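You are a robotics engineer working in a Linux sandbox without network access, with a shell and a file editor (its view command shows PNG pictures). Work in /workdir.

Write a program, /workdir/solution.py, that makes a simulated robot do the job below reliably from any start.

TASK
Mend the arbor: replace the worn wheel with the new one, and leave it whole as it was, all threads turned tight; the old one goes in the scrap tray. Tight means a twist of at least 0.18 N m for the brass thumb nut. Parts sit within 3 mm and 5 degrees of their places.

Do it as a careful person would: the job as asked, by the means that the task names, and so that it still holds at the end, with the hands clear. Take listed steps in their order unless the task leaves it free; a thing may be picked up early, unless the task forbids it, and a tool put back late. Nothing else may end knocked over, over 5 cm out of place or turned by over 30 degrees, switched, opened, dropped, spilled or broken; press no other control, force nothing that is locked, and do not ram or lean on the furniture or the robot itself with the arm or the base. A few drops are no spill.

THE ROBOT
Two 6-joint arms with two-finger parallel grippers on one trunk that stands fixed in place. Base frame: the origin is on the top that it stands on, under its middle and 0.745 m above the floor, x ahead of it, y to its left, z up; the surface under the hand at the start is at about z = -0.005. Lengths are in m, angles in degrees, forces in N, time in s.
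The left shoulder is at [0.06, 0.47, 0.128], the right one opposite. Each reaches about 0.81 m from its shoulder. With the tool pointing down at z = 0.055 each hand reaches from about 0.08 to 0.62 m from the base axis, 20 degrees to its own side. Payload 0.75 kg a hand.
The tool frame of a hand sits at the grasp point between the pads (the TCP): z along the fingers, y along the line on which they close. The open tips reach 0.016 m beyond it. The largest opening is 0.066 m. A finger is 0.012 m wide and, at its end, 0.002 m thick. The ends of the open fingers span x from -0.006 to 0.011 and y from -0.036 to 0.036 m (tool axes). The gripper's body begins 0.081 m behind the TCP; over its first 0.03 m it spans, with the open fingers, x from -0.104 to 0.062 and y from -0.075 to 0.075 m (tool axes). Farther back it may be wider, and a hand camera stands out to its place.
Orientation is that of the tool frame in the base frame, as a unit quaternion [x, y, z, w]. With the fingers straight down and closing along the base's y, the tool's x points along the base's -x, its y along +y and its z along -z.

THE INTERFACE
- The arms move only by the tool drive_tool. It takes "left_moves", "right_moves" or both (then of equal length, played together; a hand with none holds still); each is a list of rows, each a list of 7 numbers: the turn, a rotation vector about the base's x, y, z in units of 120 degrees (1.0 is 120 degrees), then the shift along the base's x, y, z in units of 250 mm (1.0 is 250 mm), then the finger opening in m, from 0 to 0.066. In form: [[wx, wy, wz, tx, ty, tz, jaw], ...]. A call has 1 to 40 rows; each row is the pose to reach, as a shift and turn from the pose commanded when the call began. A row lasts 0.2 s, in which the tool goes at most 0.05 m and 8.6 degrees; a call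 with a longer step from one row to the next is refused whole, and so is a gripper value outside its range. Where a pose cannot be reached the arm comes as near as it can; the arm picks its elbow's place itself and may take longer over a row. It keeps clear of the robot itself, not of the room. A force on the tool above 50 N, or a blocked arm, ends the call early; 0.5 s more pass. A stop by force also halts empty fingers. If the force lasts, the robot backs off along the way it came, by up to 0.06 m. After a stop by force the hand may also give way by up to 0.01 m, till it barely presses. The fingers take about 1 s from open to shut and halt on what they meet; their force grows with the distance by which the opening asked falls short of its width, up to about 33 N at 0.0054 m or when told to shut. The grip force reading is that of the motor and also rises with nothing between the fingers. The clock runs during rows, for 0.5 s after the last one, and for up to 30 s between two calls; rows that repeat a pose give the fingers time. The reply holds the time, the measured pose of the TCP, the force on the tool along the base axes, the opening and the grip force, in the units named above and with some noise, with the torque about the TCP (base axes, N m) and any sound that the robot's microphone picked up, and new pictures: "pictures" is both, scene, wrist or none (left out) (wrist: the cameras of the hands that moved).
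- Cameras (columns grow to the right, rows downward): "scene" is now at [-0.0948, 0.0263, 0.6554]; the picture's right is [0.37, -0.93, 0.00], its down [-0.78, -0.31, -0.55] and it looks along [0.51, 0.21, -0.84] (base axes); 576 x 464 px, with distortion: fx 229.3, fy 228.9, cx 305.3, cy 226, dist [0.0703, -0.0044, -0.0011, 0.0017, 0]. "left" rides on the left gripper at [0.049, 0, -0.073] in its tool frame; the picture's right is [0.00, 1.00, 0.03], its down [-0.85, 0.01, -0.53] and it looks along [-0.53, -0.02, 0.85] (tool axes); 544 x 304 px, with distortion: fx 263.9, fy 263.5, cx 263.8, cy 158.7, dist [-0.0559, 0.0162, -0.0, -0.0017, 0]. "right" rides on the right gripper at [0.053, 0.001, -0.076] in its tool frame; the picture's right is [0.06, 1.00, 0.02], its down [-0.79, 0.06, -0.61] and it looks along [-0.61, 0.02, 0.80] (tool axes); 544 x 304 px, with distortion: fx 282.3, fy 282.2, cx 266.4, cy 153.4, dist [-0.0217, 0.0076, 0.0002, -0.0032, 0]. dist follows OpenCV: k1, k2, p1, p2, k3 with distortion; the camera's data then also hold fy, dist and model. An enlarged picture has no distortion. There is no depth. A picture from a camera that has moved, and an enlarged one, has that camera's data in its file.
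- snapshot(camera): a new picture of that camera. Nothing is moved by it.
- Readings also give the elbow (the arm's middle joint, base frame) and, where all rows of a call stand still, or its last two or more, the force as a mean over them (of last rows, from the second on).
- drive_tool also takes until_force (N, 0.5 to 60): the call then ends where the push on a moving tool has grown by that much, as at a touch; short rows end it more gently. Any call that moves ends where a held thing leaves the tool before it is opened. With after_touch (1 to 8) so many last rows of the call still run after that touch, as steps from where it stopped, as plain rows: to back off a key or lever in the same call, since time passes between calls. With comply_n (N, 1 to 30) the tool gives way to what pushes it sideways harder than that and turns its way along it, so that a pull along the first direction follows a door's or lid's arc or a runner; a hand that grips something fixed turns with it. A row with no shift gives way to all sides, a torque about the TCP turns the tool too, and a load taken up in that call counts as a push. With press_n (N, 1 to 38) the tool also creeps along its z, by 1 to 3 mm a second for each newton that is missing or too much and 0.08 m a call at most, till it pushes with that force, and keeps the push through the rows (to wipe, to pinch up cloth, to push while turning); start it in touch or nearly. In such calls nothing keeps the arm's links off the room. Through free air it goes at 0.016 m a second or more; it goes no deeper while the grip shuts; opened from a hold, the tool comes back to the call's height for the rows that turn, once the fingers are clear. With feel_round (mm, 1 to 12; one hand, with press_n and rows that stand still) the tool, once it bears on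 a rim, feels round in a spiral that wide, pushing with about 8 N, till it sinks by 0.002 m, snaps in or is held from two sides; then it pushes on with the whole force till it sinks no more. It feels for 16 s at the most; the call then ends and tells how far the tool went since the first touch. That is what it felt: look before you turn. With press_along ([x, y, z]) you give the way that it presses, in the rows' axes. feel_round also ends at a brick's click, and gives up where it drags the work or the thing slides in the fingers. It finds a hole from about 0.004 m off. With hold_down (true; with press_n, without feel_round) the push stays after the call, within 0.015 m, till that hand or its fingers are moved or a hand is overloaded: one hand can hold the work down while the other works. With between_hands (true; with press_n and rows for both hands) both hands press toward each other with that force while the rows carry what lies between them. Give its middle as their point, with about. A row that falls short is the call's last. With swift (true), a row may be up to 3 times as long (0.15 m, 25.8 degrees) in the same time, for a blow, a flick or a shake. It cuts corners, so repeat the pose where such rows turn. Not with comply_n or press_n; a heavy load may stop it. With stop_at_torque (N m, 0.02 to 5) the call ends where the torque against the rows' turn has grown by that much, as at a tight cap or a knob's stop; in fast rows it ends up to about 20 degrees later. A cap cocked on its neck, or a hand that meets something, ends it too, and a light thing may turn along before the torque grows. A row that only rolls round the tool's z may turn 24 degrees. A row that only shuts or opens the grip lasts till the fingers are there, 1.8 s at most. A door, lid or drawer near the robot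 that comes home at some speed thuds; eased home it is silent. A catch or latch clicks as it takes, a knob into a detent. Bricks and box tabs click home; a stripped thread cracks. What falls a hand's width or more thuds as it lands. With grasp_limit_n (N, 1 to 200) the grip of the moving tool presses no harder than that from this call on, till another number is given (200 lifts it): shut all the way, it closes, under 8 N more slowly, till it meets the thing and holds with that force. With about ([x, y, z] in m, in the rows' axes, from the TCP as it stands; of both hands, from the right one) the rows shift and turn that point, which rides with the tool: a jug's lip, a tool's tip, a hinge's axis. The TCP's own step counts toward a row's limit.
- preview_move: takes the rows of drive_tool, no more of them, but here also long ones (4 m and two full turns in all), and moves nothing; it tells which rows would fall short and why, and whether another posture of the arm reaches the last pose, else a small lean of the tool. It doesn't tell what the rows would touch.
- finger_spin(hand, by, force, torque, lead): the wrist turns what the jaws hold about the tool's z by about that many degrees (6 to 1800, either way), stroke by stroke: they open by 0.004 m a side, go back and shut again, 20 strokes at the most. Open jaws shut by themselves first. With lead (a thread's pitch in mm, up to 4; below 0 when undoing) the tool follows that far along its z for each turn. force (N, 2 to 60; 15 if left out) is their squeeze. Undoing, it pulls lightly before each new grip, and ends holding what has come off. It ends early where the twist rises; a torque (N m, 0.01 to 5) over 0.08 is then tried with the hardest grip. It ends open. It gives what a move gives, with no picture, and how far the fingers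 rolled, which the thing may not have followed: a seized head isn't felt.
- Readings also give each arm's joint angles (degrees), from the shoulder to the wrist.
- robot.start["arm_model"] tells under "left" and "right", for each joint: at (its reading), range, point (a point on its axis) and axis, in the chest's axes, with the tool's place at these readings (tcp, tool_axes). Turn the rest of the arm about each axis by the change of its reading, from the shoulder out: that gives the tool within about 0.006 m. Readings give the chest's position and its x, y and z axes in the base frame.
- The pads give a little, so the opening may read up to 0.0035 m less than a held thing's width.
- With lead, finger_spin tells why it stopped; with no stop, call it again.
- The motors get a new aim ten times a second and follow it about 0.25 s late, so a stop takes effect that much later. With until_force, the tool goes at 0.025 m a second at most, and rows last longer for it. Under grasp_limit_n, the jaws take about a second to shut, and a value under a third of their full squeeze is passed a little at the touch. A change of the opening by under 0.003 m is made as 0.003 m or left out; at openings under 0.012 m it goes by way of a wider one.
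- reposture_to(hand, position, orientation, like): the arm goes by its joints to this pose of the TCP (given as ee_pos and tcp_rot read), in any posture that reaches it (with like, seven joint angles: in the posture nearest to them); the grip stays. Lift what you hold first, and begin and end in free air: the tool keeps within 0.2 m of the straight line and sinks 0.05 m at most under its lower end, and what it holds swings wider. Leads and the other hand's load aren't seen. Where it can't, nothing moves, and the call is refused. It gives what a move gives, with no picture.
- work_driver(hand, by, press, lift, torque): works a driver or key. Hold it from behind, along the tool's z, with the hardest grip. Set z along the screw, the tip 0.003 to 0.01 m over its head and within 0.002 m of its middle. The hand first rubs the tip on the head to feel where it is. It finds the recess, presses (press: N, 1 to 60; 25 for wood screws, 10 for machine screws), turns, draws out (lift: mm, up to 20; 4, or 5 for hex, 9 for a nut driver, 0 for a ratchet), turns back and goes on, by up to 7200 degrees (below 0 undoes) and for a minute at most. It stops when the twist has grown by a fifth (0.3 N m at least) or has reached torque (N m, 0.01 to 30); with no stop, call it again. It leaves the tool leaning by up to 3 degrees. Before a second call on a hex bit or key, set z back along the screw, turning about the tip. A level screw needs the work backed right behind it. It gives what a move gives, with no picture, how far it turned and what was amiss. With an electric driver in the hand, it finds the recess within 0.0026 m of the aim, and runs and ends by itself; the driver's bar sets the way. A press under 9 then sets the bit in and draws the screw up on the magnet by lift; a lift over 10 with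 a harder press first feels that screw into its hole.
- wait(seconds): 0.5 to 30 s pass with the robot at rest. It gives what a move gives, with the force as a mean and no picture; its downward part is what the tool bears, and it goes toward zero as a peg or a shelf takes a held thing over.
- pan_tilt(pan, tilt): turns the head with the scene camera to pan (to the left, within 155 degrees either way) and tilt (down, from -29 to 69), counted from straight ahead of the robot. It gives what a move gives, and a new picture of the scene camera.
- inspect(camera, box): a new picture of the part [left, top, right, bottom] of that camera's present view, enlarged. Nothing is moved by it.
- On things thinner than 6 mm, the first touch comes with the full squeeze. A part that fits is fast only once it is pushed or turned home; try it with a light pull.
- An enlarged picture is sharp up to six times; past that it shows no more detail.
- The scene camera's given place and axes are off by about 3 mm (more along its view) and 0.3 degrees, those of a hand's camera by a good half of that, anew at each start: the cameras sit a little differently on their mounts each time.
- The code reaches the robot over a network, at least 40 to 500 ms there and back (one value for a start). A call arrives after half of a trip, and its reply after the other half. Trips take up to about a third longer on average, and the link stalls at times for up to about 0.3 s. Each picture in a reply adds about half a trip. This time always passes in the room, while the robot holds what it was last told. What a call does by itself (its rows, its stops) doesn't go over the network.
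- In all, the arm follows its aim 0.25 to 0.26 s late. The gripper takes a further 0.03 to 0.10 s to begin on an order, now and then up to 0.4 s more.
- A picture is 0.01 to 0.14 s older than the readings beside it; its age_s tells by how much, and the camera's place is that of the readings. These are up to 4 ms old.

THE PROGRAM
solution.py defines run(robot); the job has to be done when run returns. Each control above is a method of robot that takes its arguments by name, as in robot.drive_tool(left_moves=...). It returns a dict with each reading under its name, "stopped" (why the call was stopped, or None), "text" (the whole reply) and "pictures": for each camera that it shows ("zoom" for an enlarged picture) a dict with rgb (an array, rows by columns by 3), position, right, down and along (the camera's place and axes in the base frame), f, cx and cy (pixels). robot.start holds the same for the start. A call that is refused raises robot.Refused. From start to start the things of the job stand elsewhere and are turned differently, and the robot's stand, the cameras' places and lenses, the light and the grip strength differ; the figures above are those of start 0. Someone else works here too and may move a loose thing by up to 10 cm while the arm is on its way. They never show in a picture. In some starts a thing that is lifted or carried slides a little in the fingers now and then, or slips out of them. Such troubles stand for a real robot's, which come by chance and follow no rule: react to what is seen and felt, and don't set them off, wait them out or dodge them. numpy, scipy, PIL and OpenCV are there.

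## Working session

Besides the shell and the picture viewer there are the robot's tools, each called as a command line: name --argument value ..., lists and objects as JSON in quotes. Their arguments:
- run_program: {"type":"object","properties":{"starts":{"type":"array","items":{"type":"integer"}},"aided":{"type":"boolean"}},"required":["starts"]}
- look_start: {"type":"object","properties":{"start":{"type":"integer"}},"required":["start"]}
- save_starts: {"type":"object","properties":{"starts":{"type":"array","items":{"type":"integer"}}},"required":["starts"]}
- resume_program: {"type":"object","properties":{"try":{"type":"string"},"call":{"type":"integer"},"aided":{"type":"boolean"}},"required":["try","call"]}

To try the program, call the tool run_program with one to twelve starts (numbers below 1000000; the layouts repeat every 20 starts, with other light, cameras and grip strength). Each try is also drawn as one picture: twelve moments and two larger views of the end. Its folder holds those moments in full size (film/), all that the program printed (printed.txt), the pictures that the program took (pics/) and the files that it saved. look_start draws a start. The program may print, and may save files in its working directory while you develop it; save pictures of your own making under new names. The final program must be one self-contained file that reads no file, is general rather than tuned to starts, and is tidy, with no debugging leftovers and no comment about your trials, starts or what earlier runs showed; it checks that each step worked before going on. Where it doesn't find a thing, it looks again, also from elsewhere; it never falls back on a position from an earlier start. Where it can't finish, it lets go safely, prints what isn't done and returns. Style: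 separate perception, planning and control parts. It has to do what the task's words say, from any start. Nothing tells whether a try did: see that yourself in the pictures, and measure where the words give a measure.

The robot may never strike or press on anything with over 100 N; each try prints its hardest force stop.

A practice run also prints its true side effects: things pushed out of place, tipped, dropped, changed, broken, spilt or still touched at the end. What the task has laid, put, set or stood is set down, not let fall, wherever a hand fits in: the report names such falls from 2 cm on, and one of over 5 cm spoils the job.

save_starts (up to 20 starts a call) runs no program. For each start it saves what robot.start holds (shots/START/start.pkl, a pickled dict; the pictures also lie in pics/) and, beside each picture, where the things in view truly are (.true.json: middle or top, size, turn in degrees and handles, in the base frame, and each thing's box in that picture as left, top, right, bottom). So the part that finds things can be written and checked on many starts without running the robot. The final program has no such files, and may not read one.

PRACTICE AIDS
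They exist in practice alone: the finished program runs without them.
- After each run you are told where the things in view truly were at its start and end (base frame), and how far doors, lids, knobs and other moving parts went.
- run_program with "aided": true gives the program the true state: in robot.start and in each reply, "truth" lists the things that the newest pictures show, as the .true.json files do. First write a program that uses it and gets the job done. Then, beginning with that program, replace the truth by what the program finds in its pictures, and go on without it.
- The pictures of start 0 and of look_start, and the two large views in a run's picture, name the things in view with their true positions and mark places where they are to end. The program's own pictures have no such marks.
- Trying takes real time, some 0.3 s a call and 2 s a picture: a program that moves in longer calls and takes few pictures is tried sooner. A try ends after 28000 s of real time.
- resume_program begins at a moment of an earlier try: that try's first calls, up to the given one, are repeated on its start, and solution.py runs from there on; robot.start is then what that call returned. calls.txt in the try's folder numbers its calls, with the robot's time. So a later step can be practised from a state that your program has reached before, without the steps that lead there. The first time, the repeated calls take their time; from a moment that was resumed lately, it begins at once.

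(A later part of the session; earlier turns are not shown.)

run_program --starts '[77,78,80,81,82,83,86,92,93,95]' --aided true

```text
start 77: the program ran to its end; ended at 556 s after 453 calls; force stops 0; side effects: none; picture: runs/023_start77/film.png
truly, at the start (base frame, m): new wheel middle [0.168, 0.16, 0.008], turned -45.0 degrees; felt wheel middle [0.272, 0.102, 0.078], turned -88.0 degrees; clamping flange middle [0.272, 0.102, 0.091], turned -88.0 degrees; brass thumb nut middle [0.272, 0.102, 0.105], turned -31.0 degrees; worn wheel middle [0.272, 0.102, 0.061], turned -88.0 degrees; scrap tray top [0.314, 0.283, 0.003], turned 116.0 degrees; gear shifter middle [0.311, -0.435, 0.006], turned -96.0 degrees; brass bell middle [0.383, -0.404, 0.018], turned -137.0 degrees; scrap tray middle [0.314, 0.283, 0.012], turned -64.0 degrees; lock ring middle [0.303, -0.349, 0.004], turned -68.0 degrees; arbor leaflet middle [0.56, 0.297, 0.128], turned -92.0 degrees; blue bar end middle [0.225, -0.333, 0.011], turned -110.0 degrees; brake lever middle [0.427, -0.326, 0.051], turned -73.0 degrees; lock ring middle [0.345, -0.244, 0.004], turned -101.0 degrees; handlebar leaflet middle [0.606, -0.307, 0.128], turned -88.0 degrees; vee block middle [0.184, 0.619, 0.018], turned -88.0 degrees
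truly, at the end (base frame, m): new wheel middle [0.272, 0.101, 0.061], turned -37.0 degrees; felt wheel middle [0.273, 0.102, 0.078], turned -93.0 degrees; clamping flange middle [0.272, 0.102, 0.091], turned -90.0 degrees; brass thumb nut middle [0.272, 0.102, 0.103], turned -71.0 degrees; worn wheel middle [0.314, 0.285, 0.011], turned -49.0 degrees; scrap tray top [0.315, 0.283, 0.003], turned 116.0 degrees; gear shifter middle [0.311, -0.435, 0.006], turned -96.0 degrees; brass bell middle [0.383, -0.404, 0.018], turned -137.0 degrees; scrap tray middle [0.315, 0.283, 0.012], turned -64.0 degrees; lock ring middle [0.303, -0.349, 0.004], turned -68.0 degrees; blue bar end middle [0.225, -0.333, 0.011], turned -110.0 degrees; brake lever middle [0.427, -0.326, 0.051], turned -73.0 degrees; arbor shaft middle [0.272, 0.102, 0.058], turned -89.0 degrees; arbor leaflet middle [0.56, 0.297, 0.128], turned -92.0 degrees; lock ring middle [0.345, -0.244, 0.004], turned -101.0 degrees; vee block middle [0.184, 0.619, 0.018], turned -88.0 degrees
find the things
calibrate the arm
take off the thumb nut
take off the flange
take off the felt wheel
put the worn wheel in the scrap tray
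fit the new wheel
fit the felt wheel
fit the flange
fit the thumb nut
tighten the thumb nut
  with a twist of 0.43 N m
take the hand clear
The arbor is mended.

start 78: the program ran to its end; ended at 754 s after 457 calls; force stops 0; side effects: none; picture: runs/023_start78/film.png
truly, at the start (base frame, m): new wheel middle [0.305, 0.209, -0.001], turned 73.0 degrees; felt wheel middle [0.269, 0.073, 0.073], turned -90.0 degrees; clamping flange middle [0.269, 0.073, 0.087], turned -90.0 degrees; brass thumb nut middle [0.269, 0.073, 0.102], turned 159.0 degrees; worn wheel middle [0.269, 0.073, 0.056], turned -90.0 degrees; scrap tray top [0.132, 0.177, -0.006], turned -1.0 degrees; arbor shaft middle [0.269, 0.073, 0.053], turned -90.0 degrees; end plug middle [0.279, -0.146, 0.001], turned 128.0 degrees; rubber grip middle [0.434, -0.116, 0.035], turned -75.0 degrees; scrap tray middle [0.132, 0.177, 0.003], turned 179.0 degrees; arbor leaflet middle [0.6, 0.145, 0.128], turned -91.0 degrees; lock ring middle [0.281, -0.299, -0.005], turned -143.0 degrees; vee block middle [0.203, 0.593, 0.009], turned -90.0 degrees; blue bar end middle [0.178, -0.348, 0.001], turned -45.0 degrees; brake lever middle [0.417, -0.359, 0.04], turned -86.0 degrees
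truly, at the end (base frame, m): new wheel middle [0.27, 0.073, 0.056], turned 59.0 degrees; felt wheel middle [0.269, 0.073, 0.073], turned -94.0 degrees; clamping flange middle [0.269, 0.073, 0.087], turned -93.0 degrees; brass thumb nut middle [0.269, 0.073, 0.1], turned 113.0 degrees; worn wheel middle [0.133, 0.176, 0.003], turned -75.0 degrees; scrap tray top [0.132, 0.177, -0.006], turned -1.0 degrees; blue bar end middle [0.178, -0.348, 0.001], turned -45.0 degrees; lock ring middle [0.281, -0.299, -0.005], turned -143.0 degrees; lock ring middle [0.3, -0.438, -0.005], turned -104.0 degrees; brake lever middle [0.417, -0.359, 0.04], turned -86.0 degrees; end plug middle [0.279, -0.146, 0.001], turned 128.0 degrees; gear shifter middle [0.29, -0.547, -0.003], turned -91.0 degrees; brass bell middle [0.417, -0.526, 0.009], turned -121.0 degrees; scrap tray middle [0.132, 0.177, 0.003], turned 179.0 degrees; arbor shaft middle [0.269, 0.073, 0.053], turned -92.0 degrees; vee block middle [0.203, 0.593, 0.009], turned -90.0 degrees
find the things
calibrate the arm
take off the thumb nut
take off the flange
take off the felt wheel
put the worn wheel in the scrap tray
fit the new wheel
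fit the felt wheel
fit the flange
fit the thumb nut
tighten the thumb nut
  with a twist of 0.53 N m
take the hand clear
The arbor is mended.

start 80: the program ran to its end; ended at 686 s after 453 calls; force stops 0; side effects: none; picture: runs/023_start80/film.png
truly, at the start (base frame, m): new wheel middle [0.067, 0.313, 0.005], turned 158.0 degrees; felt wheel middle [0.136, 0.094, 0.086], turned -77.0 degrees; clamping flange middle [0.136, 0.094, 0.1], turned -77.0 degrees; brass thumb nut middle [0.136, 0.094, 0.114], turned -77.0 degrees; worn wheel middle [0.136, 0.094, 0.066], turned -77.0 degrees; scrap tray top [0.184, 0.226, -0.001], turned 88.0 degrees; arbor leaflet middle [0.402, 0.28, 0.127], turned -77.0 degrees; gear shifter middle [0.289, -0.437, 0.002], turned -77.0 degrees; brass bell middle [0.401, -0.42, 0.015], turned -56.0 degrees; blue bar end middle [0.195, -0.406, 0.007], turned -50.0 degrees; scrap tray middle [0.184, 0.226, 0.009], turned -92.0 degrees; lock ring middle [0.322, -0.341, 0.0], turned -80.0 degrees; brake lever middle [0.385, -0.27, 0.049], turned -110.0 degrees; lock ring middle [0.25, -0.243, 0.0], turned -68.0 degrees; handlebar leaflet middle [0.54, -0.244, 0.127], turned -77.0 degrees; arbor shaft middle [0.136, 0.094, 0.063], turned -77.0 degrees
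truly, at the end (base frame, m): new wheel middle [0.136, 0.094, 0.066], turned 167.0 degrees; felt wheel middle [0.136, 0.094, 0.086], turned -151.0 degrees; clamping flange middle [0.136, 0.094, 0.1], turned 180.0 degrees; brass thumb nut middle [0.136, 0.094, 0.114], turned 10.0 degrees; worn wheel middle [0.187, 0.227, 0.009], turned -45.0 degrees; scrap tray top [0.184, 0.226, -0.001], turned 88.0 degrees; arbor leaflet middle [0.402, 0.28, 0.127], turned -77.0 degrees; gear shifter middle [0.289, -0.437, 0.002], turned -77.0 degrees; brass bell middle [0.401, -0.42, 0.015], turned -56.0 degrees; blue bar end middle [0.195, -0.406, 0.007], turned -50.0 degrees; lock ring middle [0.322, -0.341, 0.0], turned -80.0 degrees; scrap tray middle [0.184, 0.226, 0.009], turned -92.0 degrees; brake lever middle [0.385, -0.27, 0.049], turned -110.0 degrees; arbor shaft middle [0.136, 0.094, 0.063], turned -79.0 degrees; lock ring middle [0.25, -0.243, 0.0], turned -68.0 degrees; handlebar leaflet middle [0.54, -0.244, 0.127], turned -77.0 degrees
find the things
calibrate the arm
take off the thumb nut
take off the flange
take off the felt wheel
put the worn wheel in the scrap tray
fit the new wheel
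fit the felt wheel
fit the flange
fit the thumb nut
tighten the thumb nut
  with a twist of 0.38 N m
take the hand clear
The arbor is mended.

start 81: the program ran to its end; ended at 678 s after 513 calls; force stops 0; side effects: none; picture: runs/023_start81/film.png
truly, at the start (base frame, m): new wheel middle [0.115, 0.278, 0.007], turned 16.0 degrees; felt wheel middle [0.244, 0.149, 0.08], turned -86.0 degrees; clamping flange middle [0.244, 0.149, 0.093], turned -86.0 degrees; brass thumb nut middle [0.244, 0.149, 0.109], turned -90.0 degrees; worn wheel middle [0.244, 0.149, 0.063], turned -86.0 degrees; scrap tray top [0.305, 0.254, 0.002], turned 86.0 degrees; gear shifter middle [0.32, -0.414, 0.006], turned -89.0 degrees; arbor leaflet middle [0.545, 0.285, 0.128], turned -84.0 degrees; brass bell middle [0.427, -0.399, 0.019], turned -143.0 degrees; scrap tray middle [0.305, 0.254, 0.011], turned -94.0 degrees; blue bar end middle [0.235, -0.329, 0.011], turned -110.0 degrees; lock ring middle [0.328, -0.315, 0.004], turned -45.0 degrees; vee block middle [0.184, 0.713, 0.016], turned -98.0 degrees; vee block middle [0.102, 0.662, 0.016], turned -81.0 degrees; brake lever middle [0.409, -0.199, 0.053], turned -52.0 degrees; lock ring middle [0.333, -0.188, 0.004], turned -97.0 degrees
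truly, at the end (base frame, m): new wheel middle [0.243, 0.149, 0.063], turned 71.0 degrees; felt wheel middle [0.244, 0.149, 0.08], turned 28.0 degrees; clamping flange middle [0.244, 0.15, 0.093], turned -87.0 degrees; brass thumb nut middle [0.244, 0.149, 0.106], turned -57.0 degrees; worn wheel middle [0.308, 0.252, 0.011], turned 14.0 degrees; scrap tray top [0.306, 0.254, 0.002], turned 86.0 degrees; gear shifter middle [0.32, -0.414, 0.006], turned -89.0 degrees; brass bell middle [0.427, -0.399, 0.019], turned -143.0 degrees; scrap tray middle [0.306, 0.254, 0.011], turned -94.0 degrees; arbor shaft middle [0.244, 0.149, 0.06], turned -87.0 degrees; blue bar end middle [0.235, -0.329, 0.011], turned -110.0 degrees; lock ring middle [0.328, -0.315, 0.004], turned -45.0 degrees; arbor leaflet middle [0.545, 0.285, 0.128], turned -84.0 degrees; brake lever middle [0.409, -0.199, 0.053], turned -52.0 degrees; lock ring middle [0.333, -0.188, 0.004], turned -97.0 degrees; handlebar leaflet middle [0.594, -0.245, 0.128], turned -86.0 degrees
find the things
calibrate the arm
take off the thumb nut
take off the flange
take off the felt wheel
put the worn wheel in the scrap tray
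fit the new wheel
fit the felt wheel
fit the flange
fit the thumb nut
tighten the thumb nut
  with a twist of 0.39 N m
take the hand clear
The arbor is mended.

start 82: the program ran to its end; ended at 815 s after 489 calls; force stops 0; side effects: none; picture: runs/023_start82/film.png
truly, at the start (base frame, m): new wheel middle [0.108, 0.207, 0.006], turned 134.0 degrees; felt wheel middle [0.291, 0.053, 0.081], turned -95.0 degrees; clamping flange middle [0.291, 0.053, 0.095], turned -95.0 degrees; brass thumb nut middle [0.291, 0.053, 0.11], turned 86.0 degrees; worn wheel middle [0.291, 0.053, 0.063], turned -95.0 degrees; scrap tray top [0.362, 0.238, 0.0], turned -140.0 degrees; arbor shaft middle [0.291, 0.053, 0.06], turned -95.0 degrees; rubber grip middle [0.393, -0.094, 0.041], turned -50.0 degrees; end plug middle [0.296, -0.098, 0.007], turned 120.0 degrees; scrap tray middle [0.362, 0.238, 0.009], turned 40.0 degrees; lock ring middle [0.275, -0.31, 0.001], turned -90.0 degrees; arbor leaflet middle [0.597, 0.244, 0.138], turned -100.0 degrees
truly, at the end (base frame, m): new wheel middle [0.291, 0.053, 0.063], turned 149.0 degrees; felt wheel middle [0.291, 0.053, 0.081], turned -88.0 degrees; clamping flange middle [0.291, 0.052, 0.094], turned -9.0 degrees; brass thumb nut middle [0.291, 0.052, 0.108], turned 153.0 degrees; worn wheel middle [0.365, 0.232, 0.009], turned 141.0 degrees; scrap tray top [0.362, 0.238, 0.0], turned -140.0 degrees; blue bar end middle [0.229, -0.413, 0.007], turned -130.0 degrees; lock ring middle [0.275, -0.31, 0.001], turned -90.0 degrees; lock ring middle [0.337, -0.439, 0.001], turned -41.0 degrees; brake lever middle [0.412, -0.413, 0.045], turned -86.0 degrees; gear shifter middle [0.29, -0.503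, 0.003], turned -96.0 degrees; scrap tray middle [0.362, 0.238, 0.009], turned 40.0 degrees; brass bell middle [0.357, -0.532, 0.015], turned -96.0 degrees; vee block middle [0.234, 0.592, 0.016], turned -105.0 degrees; handlebar leaflet middle [0.572, -0.393, 0.138], turned -95.0 degrees; spacer pillar middle [0.166, 0.605, 0.02], turned -137.0 degrees
find the things
calibrate the arm
take off the thumb nut
take off the flange
take off the felt wheel
put the worn wheel in the scrap tray
fit the new wheel
fit the felt wheel
fit the flange
fit the thumb nut
tighten the thumb nut
  with a twist of 0.41 N m
take the hand clear
The arbor is mended.

start 83: the program ran to its end; ended at 685 s after 505 calls; force stops 0; side effects: none; picture: runs/023_start83/film.png
truly, at the start (base frame, m): new wheel middle [0.375, 0.037, 0.002], turned -72.0 degrees; felt wheel middle [0.301, 0.089, 0.071], turned -88.0 degrees; clamping flange middle [0.301, 0.089, 0.084], turned -88.0 degrees; brass thumb nut middle [0.301, 0.089, 0.098], turned -166.0 degrees; worn wheel middle [0.301, 0.089, 0.055], turned -88.0 degrees; scrap tray top [0.172, 0.262, -0.003], turned -140.0 degrees; arbor shaft middle [0.301, 0.089, 0.052], turned -88.0 degrees; end plug middle [0.304, -0.034, 0.005], turned 51.0 degrees; rubber grip middle [0.458, -0.06, 0.04], turned -104.0 degrees; arbor leaflet middle [0.572, 0.222, 0.137], turned -89.0 degrees; scrap tray middle [0.172, 0.262, 0.006], turned 40.0 degrees; lock ring middle [0.305, -0.28, -0.002], turned -60.0 degrees; lock ring middle [0.358, -0.339, -0.002], turned -145.0 degrees; spacer pillar middle [0.152, 0.57, 0.018], turned -130.0 degrees; vee block middle [0.265, 0.63, 0.012], turned -129.0 degrees; brake lever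 middle [0.43, -0.355, 0.044], turned -85.0 degrees
truly, at the end (base frame, m): new wheel middle [0.301, 0.09, 0.055], turned 37.0 degrees; felt wheel middle [0.301, 0.089, 0.071], turned -92.0 degrees; clamping flange middle [0.301, 0.089, 0.084], turned 9.0 degrees; brass thumb nut middle [0.301, 0.089, 0.096], turned -27.0 degrees; worn wheel middle [0.171, 0.26, 0.006], turned -128.0 degrees; scrap tray top [0.173, 0.262, -0.003], turned -140.0 degrees; blue bar end middle [0.215, -0.393, 0.005], turned -126.0 degrees; lock ring middle [0.305, -0.28, -0.002], turned -60.0 degrees; lock ring middle [0.358, -0.339, -0.002], turned -145.0 degrees; brake lever middle [0.43, -0.355, 0.044], turned -85.0 degrees; scrap tray middle [0.173, 0.262, 0.006], turned 40.0 degrees; gear shifter middle [0.354, -0.518, 0.0], turned -94.0 degrees; brass bell middle [0.441, -0.471, 0.013], turned -100.0 degrees; arbor shaft middle [0.301, 0.089, 0.052], turned -89.0 degrees; spacer pillar middle [0.152, 0.57, 0.018], turned -130.0 degrees; arbor leaflet middle [0.572, 0.222, 0.137], turned -89.0 degrees
find the things
calibrate the arm
take off the thumb nut
take off the flange
take off the felt wheel
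put the worn wheel in the scrap tray
fit the new wheel
fit the felt wheel
fit the flange
fit the thumb nut
tighten the thumb nut
  with a twist of 0.40 N m
take the hand clear
The arbor is mended.

start 86: the program ran to its end; ended at 617 s after 466 calls; force stops 0; side effects: none; picture: runs/023_start86/film.png
truly, at the start (base frame, m): new wheel middle [0.156, 0.152, 0.008], turned -115.0 degrees; felt wheel middle [0.235, 0.136, 0.088], turned -82.0 degrees; clamping flange middle [0.235, 0.136, 0.102], turned -82.0 degrees; brass thumb nut middle [0.235, 0.136, 0.116], turned -82.0 degrees; worn wheel middle [0.235, 0.136, 0.069], turned -82.0 degrees; scrap tray top [0.296, 0.287, 0.003], turned -109.0 degrees; arbor leaflet middle [0.485, 0.402, 0.13], turned -74.0 degrees; scrap tray middle [0.296, 0.287, 0.013], turned 71.0 degrees; gear shifter middle [0.354, -0.465, 0.005], turned -83.0 degrees; blue bar end middle [0.214, -0.356, 0.01], turned -65.0 degrees; brass bell middle [0.412, -0.36, 0.017], turned -112.0 degrees; lock ring middle [0.264, -0.328, 0.004], turned -67.0 degrees; lock ring middle [0.275, -0.263, 0.004], turned -37.0 degrees; vee block middle [0.097, 0.642, 0.018], turned -82.0 degrees; brake lever middle [0.457, -0.25, 0.048], turned -39.0 degrees; vee block middle [0.088, 0.712, 0.018], turned -82.0 degrees
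truly, at the end (base frame, m): new wheel middle [0.235, 0.136, 0.069], turned -124.0 degrees; felt wheel middle [0.235, 0.137, 0.088], turned -83.0 degrees; clamping flange middle [0.235, 0.136, 0.102], turned -86.0 degrees; brass thumb nut middle [0.235, 0.136, 0.116], turned 166.0 degrees; worn wheel middle [0.297, 0.286, 0.013], turned -177.0 degrees; scrap tray top [0.296, 0.287, 0.003], turned -109.0 degrees; gear shifter middle [0.354, -0.465, 0.005], turned -83.0 degrees; scrap tray middle [0.296, 0.287, 0.013], turned 71.0 degrees; arbor leaflet middle [0.485, 0.402, 0.13], turned -74.0 degrees; arbor shaft middle [0.235, 0.136, 0.066], turned -84.0 degrees; blue bar end middle [0.214, -0.356, 0.01], turned -65.0 degrees; brass bell middle [0.412, -0.36, 0.017], turned -112.0 degrees; lock ring middle [0.264, -0.328, 0.004], turned -67.0 degrees; lock ring middle [0.275, -0.263, 0.004], turned -37.0 degrees; brake lever middle [0.457, -0.25, 0.048], turned -39.0 degrees; handlebar leaflet middle [0.607, -0.238, 0.13], turned -82.0 degrees
find the things
calibrate the arm
take off the thumb nut
take off the flange
take off the felt wheel
put the worn wheel in the scrap tray
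fit the new wheel
fit the felt wheel
fit the flange
fit the thumb nut
tighten the thumb nut
  with a twist of 0.53 N m
take the hand clear
The arbor is mended.

start 92: the program ran to its end; ended at 754 s after 500 calls; force stops 0; side effects: none; picture: runs/023_start92/film.png
truly, at the start (base frame, m): new wheel middle [0.205, 0.268, 0.007], turned 169.0 degrees; felt wheel middle [0.304, 0.125, 0.077], turned -99.0 degrees; clamping flange middle [0.304, 0.125, 0.09], turned -99.0 degrees; brass thumb nut middle [0.304, 0.125, 0.105], turned -112.0 degrees; worn wheel middle [0.304, 0.125, 0.06], turned -99.0 degrees; scrap tray top [0.419, 0.323, 0.003], turned 80.0 degrees; scrap tray middle [0.419, 0.323, 0.012], turned -100.0 degrees; arbor shaft middle [0.304, 0.125, 0.058], turned -99.0 degrees; brass bell middle [0.384, -0.47, 0.018], turned -144.0 degrees; lock ring middle [0.228, -0.33, 0.004], turned -98.0 degrees; brake lever middle [0.404, -0.286, 0.05], turned -106.0 degrees; handlebar leaflet middle [0.555, -0.339, 0.138], turned -99.0 degrees; lock ring middle [0.293, -0.264, 0.004], turned -85.0 degrees; arbor leaflet middle [0.619, 0.173, 0.138], turned -96.0 degrees; vee block middle [0.279, 0.631, 0.016], turned -67.0 degrees; rubber grip middle [0.391, -0.027, 0.045], turned -150.0 degrees
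truly, at the end (base frame, m): new wheel middle [0.304, 0.125, 0.06], turned 140.0 degrees; felt wheel middle [0.304, 0.124, 0.077], turned -101.0 degrees; clamping flange middle [0.304, 0.125, 0.09], turned -101.0 degrees; brass thumb nut middle [0.304, 0.124, 0.102], turned -115.0 degrees; worn wheel middle [0.419, 0.32, 0.011], turned 82.0 degrees; scrap tray top [0.42, 0.323, 0.003], turned 80.0 degrees; brass bell middle [0.384, -0.47, 0.018], turned -144.0 degrees; gear shifter middle [0.25, -0.425, 0.006], turned -99.0 degrees; blue bar end middle [0.169, -0.36, 0.01], turned -67.0 degrees; lock ring middle [0.228, -0.33, 0.004], turned -98.0 degrees; scrap tray middle [0.42, 0.323, 0.012], turned -100.0 degrees; brake lever middle [0.404, -0.286, 0.05], turned -106.0 degrees; arbor shaft middle [0.304, 0.124, 0.058], turned -99.0 degrees; handlebar leaflet middle [0.555, -0.339, 0.138], turned -99.0 degrees; lock ring middle [0.293, -0.264, 0.004], turned -85.0 degrees; vee block middle [0.279, 0.631, 0.016], turned -67.0 degrees
find the things
calibrate the arm
take off the thumb nut
take off the flange
take off the felt wheel
put the worn wheel in the scrap tray
fit the new wheel
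fit the felt wheel
fit the flange
fit the thumb nut
tighten the thumb nut
  with a twist of 0.40 N m
take the hand clear
The arbor is mended.

start 93: the program ran to its end; ended at 688 s after 528 calls; force stops 0; side effects: none; picture: runs/023_start93/film.png
truly, at the start (base frame, m): new wheel middle [0.11, 0.144, 0.003], turned -152.0 degrees; felt wheel middle [0.24, 0.105, 0.074], turned -80.0 degrees; clamping flange middle [0.24, 0.105, 0.087], turned -80.0 degrees; brass thumb nut middle [0.24, 0.105, 0.102], turned -22.0 degrees; worn wheel middle [0.24, 0.105, 0.057], turned -80.0 degrees; scrap tray top [0.229, 0.279, -0.001], turned -5.0 degrees; arbor leaflet middle [0.496, 0.313, 0.137], turned -85.0 degrees; gear shifter middle [0.31, -0.469, 0.001], turned -129.0 degrees; scrap tray middle [0.229, 0.279, 0.008], turned 175.0 degrees; blue bar end middle [0.285, -0.352, 0.006], turned -98.0 degrees; lock ring middle [0.339, -0.375, 0.0], turned -84.0 degrees; brass bell middle [0.477, -0.418, 0.013], turned -36.0 degrees; brake lever middle [0.406, -0.273, 0.044], turned -120.0 degrees; lock ring middle [0.356, -0.222, 0.0], turned -124.0 degrees; rubber grip middle [0.365, 0.011, 0.039], turned -127.0 degrees
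truly, at the end (base frame, m): new wheel middle [0.24, 0.105, 0.057], turned -177.0 degrees; felt wheel middle [0.24, 0.105, 0.074], turned -79.0 degrees; clamping flange middle [0.24, 0.105, 0.087], turned -141.0 degrees; brass thumb nut middle [0.24, 0.105, 0.099], turned 86.0 degrees; worn wheel middle [0.23, 0.28, 0.007], turned -67.0 degrees; scrap tray top [0.229, 0.279, -0.001], turned -5.0 degrees; gear shifter middle [0.31, -0.469, 0.001], turned -129.0 degrees; scrap tray middle [0.229, 0.279, 0.008], turned 175.0 degrees; arbor leaflet middle [0.496, 0.313, 0.137], turned -85.0 degrees; blue bar end middle [0.285, -0.352, 0.006], turned -98.0 degrees; lock ring middle [0.339, -0.375, 0.0], turned -84.0 degrees; brass bell middle [0.477, -0.418, 0.013], turned -36.0 degrees; arbor shaft middle [0.24, 0.105, 0.054], turned -81.0 degrees; brake lever middle [0.406, -0.273, 0.044], turned -120.0 degrees; lock ring middle [0.356, -0.222, 0.0], turned -124.0 degrees; vee block middle [0.131, 0.641, 0.012], turned -60.0 degrees
find the things
calibrate the arm
take off the thumb nut
take off the flange
take off the felt wheel
put the worn wheel in the scrap tray
fit the new wheel
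  the fingers have not got the new wheel; trying again
fit the felt wheel
fit the flange
fit the thumb nut
tighten the thumb nut
  with a twist of 0.49 N m
take the hand clear
The arbor is mended.

start 95: the program ran to its end; ended at 668 s after 525 calls; force stops 0; side effects: none; picture: runs/023_start95/film.png
truly, at the start (base frame, m): new wheel middle [0.164, 0.136, 0.001], turned 116.0 degrees; felt wheel middle [0.288, 0.123, 0.076], turned -86.0 degrees; clamping flange middle [0.288, 0.123, 0.089], turned -86.0 degrees; brass thumb nut middle [0.288, 0.123, 0.102], turned -86.0 degrees; worn wheel middle [0.288, 0.123, 0.058], turned -86.0 degrees; scrap tray top [0.28, 0.314, -0.004], turned 96.0 degrees; scrap tray middle [0.28, 0.314, 0.005], turned -84.0 degrees; gear shifter middle [0.353, -0.482, -0.001], turned -46.0 degrees; brass bell middle [0.386, -0.394, 0.011], turned -70.0 degrees; blue bar end middle [0.228, -0.381, 0.004], turned -71.0 degrees; lock ring middle [0.299, -0.335, -0.003], turned -140.0 degrees; brake lever middle [0.451, -0.306, 0.043], turned -143.0 degrees; arbor leaflet middle [0.583, 0.278, 0.131], turned -83.0 degrees; vee block middle [0.158, 0.624, 0.011], turned -129.0 degrees; lock ring middle [0.309, -0.225, -0.003], turned -44.0 degrees; spacer pillar middle [0.07, 0.646, 0.019], turned -82.0 degrees
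truly, at the end (base frame, m): new wheel middle [0.288, 0.122, 0.058], turned 141.0 degrees; felt wheel middle [0.288, 0.123, 0.076], turned -91.0 degrees; clamping flange middle [0.288, 0.123, 0.089], turned -89.0 degrees; brass thumb nut middle [0.288, 0.123, 0.102], turned 100.0 degrees; worn wheel middle [0.281, 0.313, 0.005], turned -72.0 degrees; scrap tray top [0.281, 0.314, -0.004], turned 96.0 degrees; scrap tray middle [0.281, 0.314, 0.005], turned -84.0 degrees; gear shifter middle [0.353, -0.482, -0.001], turned -46.0 degrees; brass bell middle [0.386, -0.394, 0.011], turned -70.0 degrees; blue bar end middle [0.228, -0.381, 0.004], turned -71.0 degrees; lock ring middle [0.299, -0.335, -0.003], turned -140.0 degrees; arbor shaft middle [0.288, 0.123, 0.055], turned -88.0 degrees; brake lever middle [0.451, -0.306, 0.043], turned -143.0 degrees; lock ring middle [0.309, -0.225, -0.003], turned -44.0 degrees; arbor leaflet middle [0.583, 0.278, 0.131], turned -83.0 degrees; vee block middle [0.158, 0.624, 0.011], turned -129.0 degrees
find the things
calibrate the arm
take off the thumb nut
take off the flange
take off the felt wheel
put the worn wheel in the scrap tray
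fit the new wheel
  the fingers have not got the new wheel; trying again
fit the felt wheel
fit the flange
fit the thumb nut
tighten the thumb nut
  with a twist of 0.38 N m
take the hand clear
The arbor is mended.
```

```bash
cd /workdir && cp -r src backup/src_023 && wc -l src/*.py && cat runs/023_start93/log.txt | grep -n -i -B12 -A12 "have not got" | cut -c1-220
```

```text
   77 src/10_head.py
  227 src/20_vision.py
   39 src/30_parts.py
  193 src/35_survey.py
  122 src/40_plan.py
  196 src/50_arm.py
  322 src/60_job.py
 1176 total
376-[230]   d 7 t 289.3 [109.2 147.1  37.6] F [-1.0, 3.8, 1.1] M [0.08, 0.0, 0.04] w 0.0645 0.0 J6 3.0 
377-[230]      goal [116.5 138.9  37. ] err [ 0.   2.2 -2.9] [ 0.  -0.2 -0.1]
378-[231]   d 1 t 290.1 [108.9 144.8  38.6] F [-1.7, 4.2, 0.1] M [-0.03, -0.02, 0.09] w 0.0645 0.0 J6 2.7 
379-[231]      goal [116.5 138.9  37. ] err [-0.3  0.  -2. ] [ 0.   0.2 -0.1]
380-[232]   d 1 t 290.9 [109.2 145.3  40. ] F [-0.3, 1.4, -3.0] M [-0.06, 0.0, -0.03] w 0.0645 0.1 J6 2.7 
381-[232]      goal [116.5 138.9  37. ] err [ 0.2  0.5 -0.6] [ 0.4  0.1 -0.1]
382-[233]   d 6 t 292.7 [110.6 141.6  18. ] F [0.2, -1.4, 2.0] M [0.08, 0.04, -0.01] w 0.0645 0.0 J6 2.8 
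383-[233]      goal [116.5 138.9  13. ] err [ 0.5 -3.2  1.4] [-0.1  0.1  0.1]
384-[234]   d 1 t 293.4 [110.3 144.3  16.1] F [1.7, -4.8, -1.3] M [-0.03, 0.05, -0.01] w 0.0645 0.0 J6 2.8 
385-[234]      goal [116.5 138.9  13. ] err [ 0.2 -0.5 -0.5] [0.2 0.1 0.1]
386-[235]   d 2 grasp_limit_n=40 t 295.2 [109.9 145.2  15.6] F [1.6, -4.5, -2.3] M [0.04, 0.03, -0.05] w 0.0 26.0 J6 2.9 
387-[236]   d 2 t 297.0 [109.8 146.7  15.7] F [0.9, -1.1, -2.6] M [-0.03, 0.04, -0.02] w 0.0642 0.0 J6 3.0 
388:[236] PRINT   the fingers have not got the new wheel; trying again
389-[237]   d 7 t 299.0 [105.2 150.4 149.1] F [0.2, 1.0, -3.2] M [-0.08, -0.07, 0.04] w 0.0642 0.0 J6 3.1 
390-[237]      goal [116.2 140.7 147.8] err [-0.2  3.4 -2.1] [ 0.1 -0.   0.3]
391-[238]   d 5 t 300.6 [232.5 114.8 154.7] F [-3.3, 4.4, -2.0] M [-0.01, -0.04, 0.06] w 0.0642 0.0 J6 3.0 
392-[238]      goal [242.2 109.7 147.8] err [-0.4  1.3  2.5] [-0.4 -0.2  0.1]
393-[239]   d 1 t 301.3 [233.6 112.9 142.1] F [-0.6, -1.6, 1.6] M [0.08, 0.0, 0.08] w 0.0642 0.1 J6 2.9 
394-[239]      goal [242.2 109.7 135.8] err [ 0.5 -0.6  1.9] [ 0.1  0.  -0. ]
395-[240] fit 35 at [245.  103.7 104.8] off [ 0.6 -1.6 -3. ] tilt [0. 0.] sup 1.00
396-[241]   d 1 t 302.2 [233.  113.7 148.4] F [-0.2, 0.0, -3.6] M [-0.1, -0.01, -0.03] w 0.0642 0.0 J6 2.9 
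397-[241]      goal [242.6 109.2 147.8] err [-0.4  0.8 -3.8] [0.4 0.2 0. ]
398-[242]   d 5 t 303.8 [103.7 153.  157.1] F [1.1, -5.0, 1.3] M [0.09, 0.01, -0.08] w 0.0642 0.1 J6 3.6 
399-[242]      goal [114.1 152.7 147.8] err [ 0.6 -6.   5.9] [-0.7 -0.2  0. ]
400-[243]   d 6 t 305.6 [106.5 161.7  51.6] F [-0.1, -1.1, 1.1] M [0.07, 0.05, 0.01] w 0.0642 0.0 J6 2.8 
```

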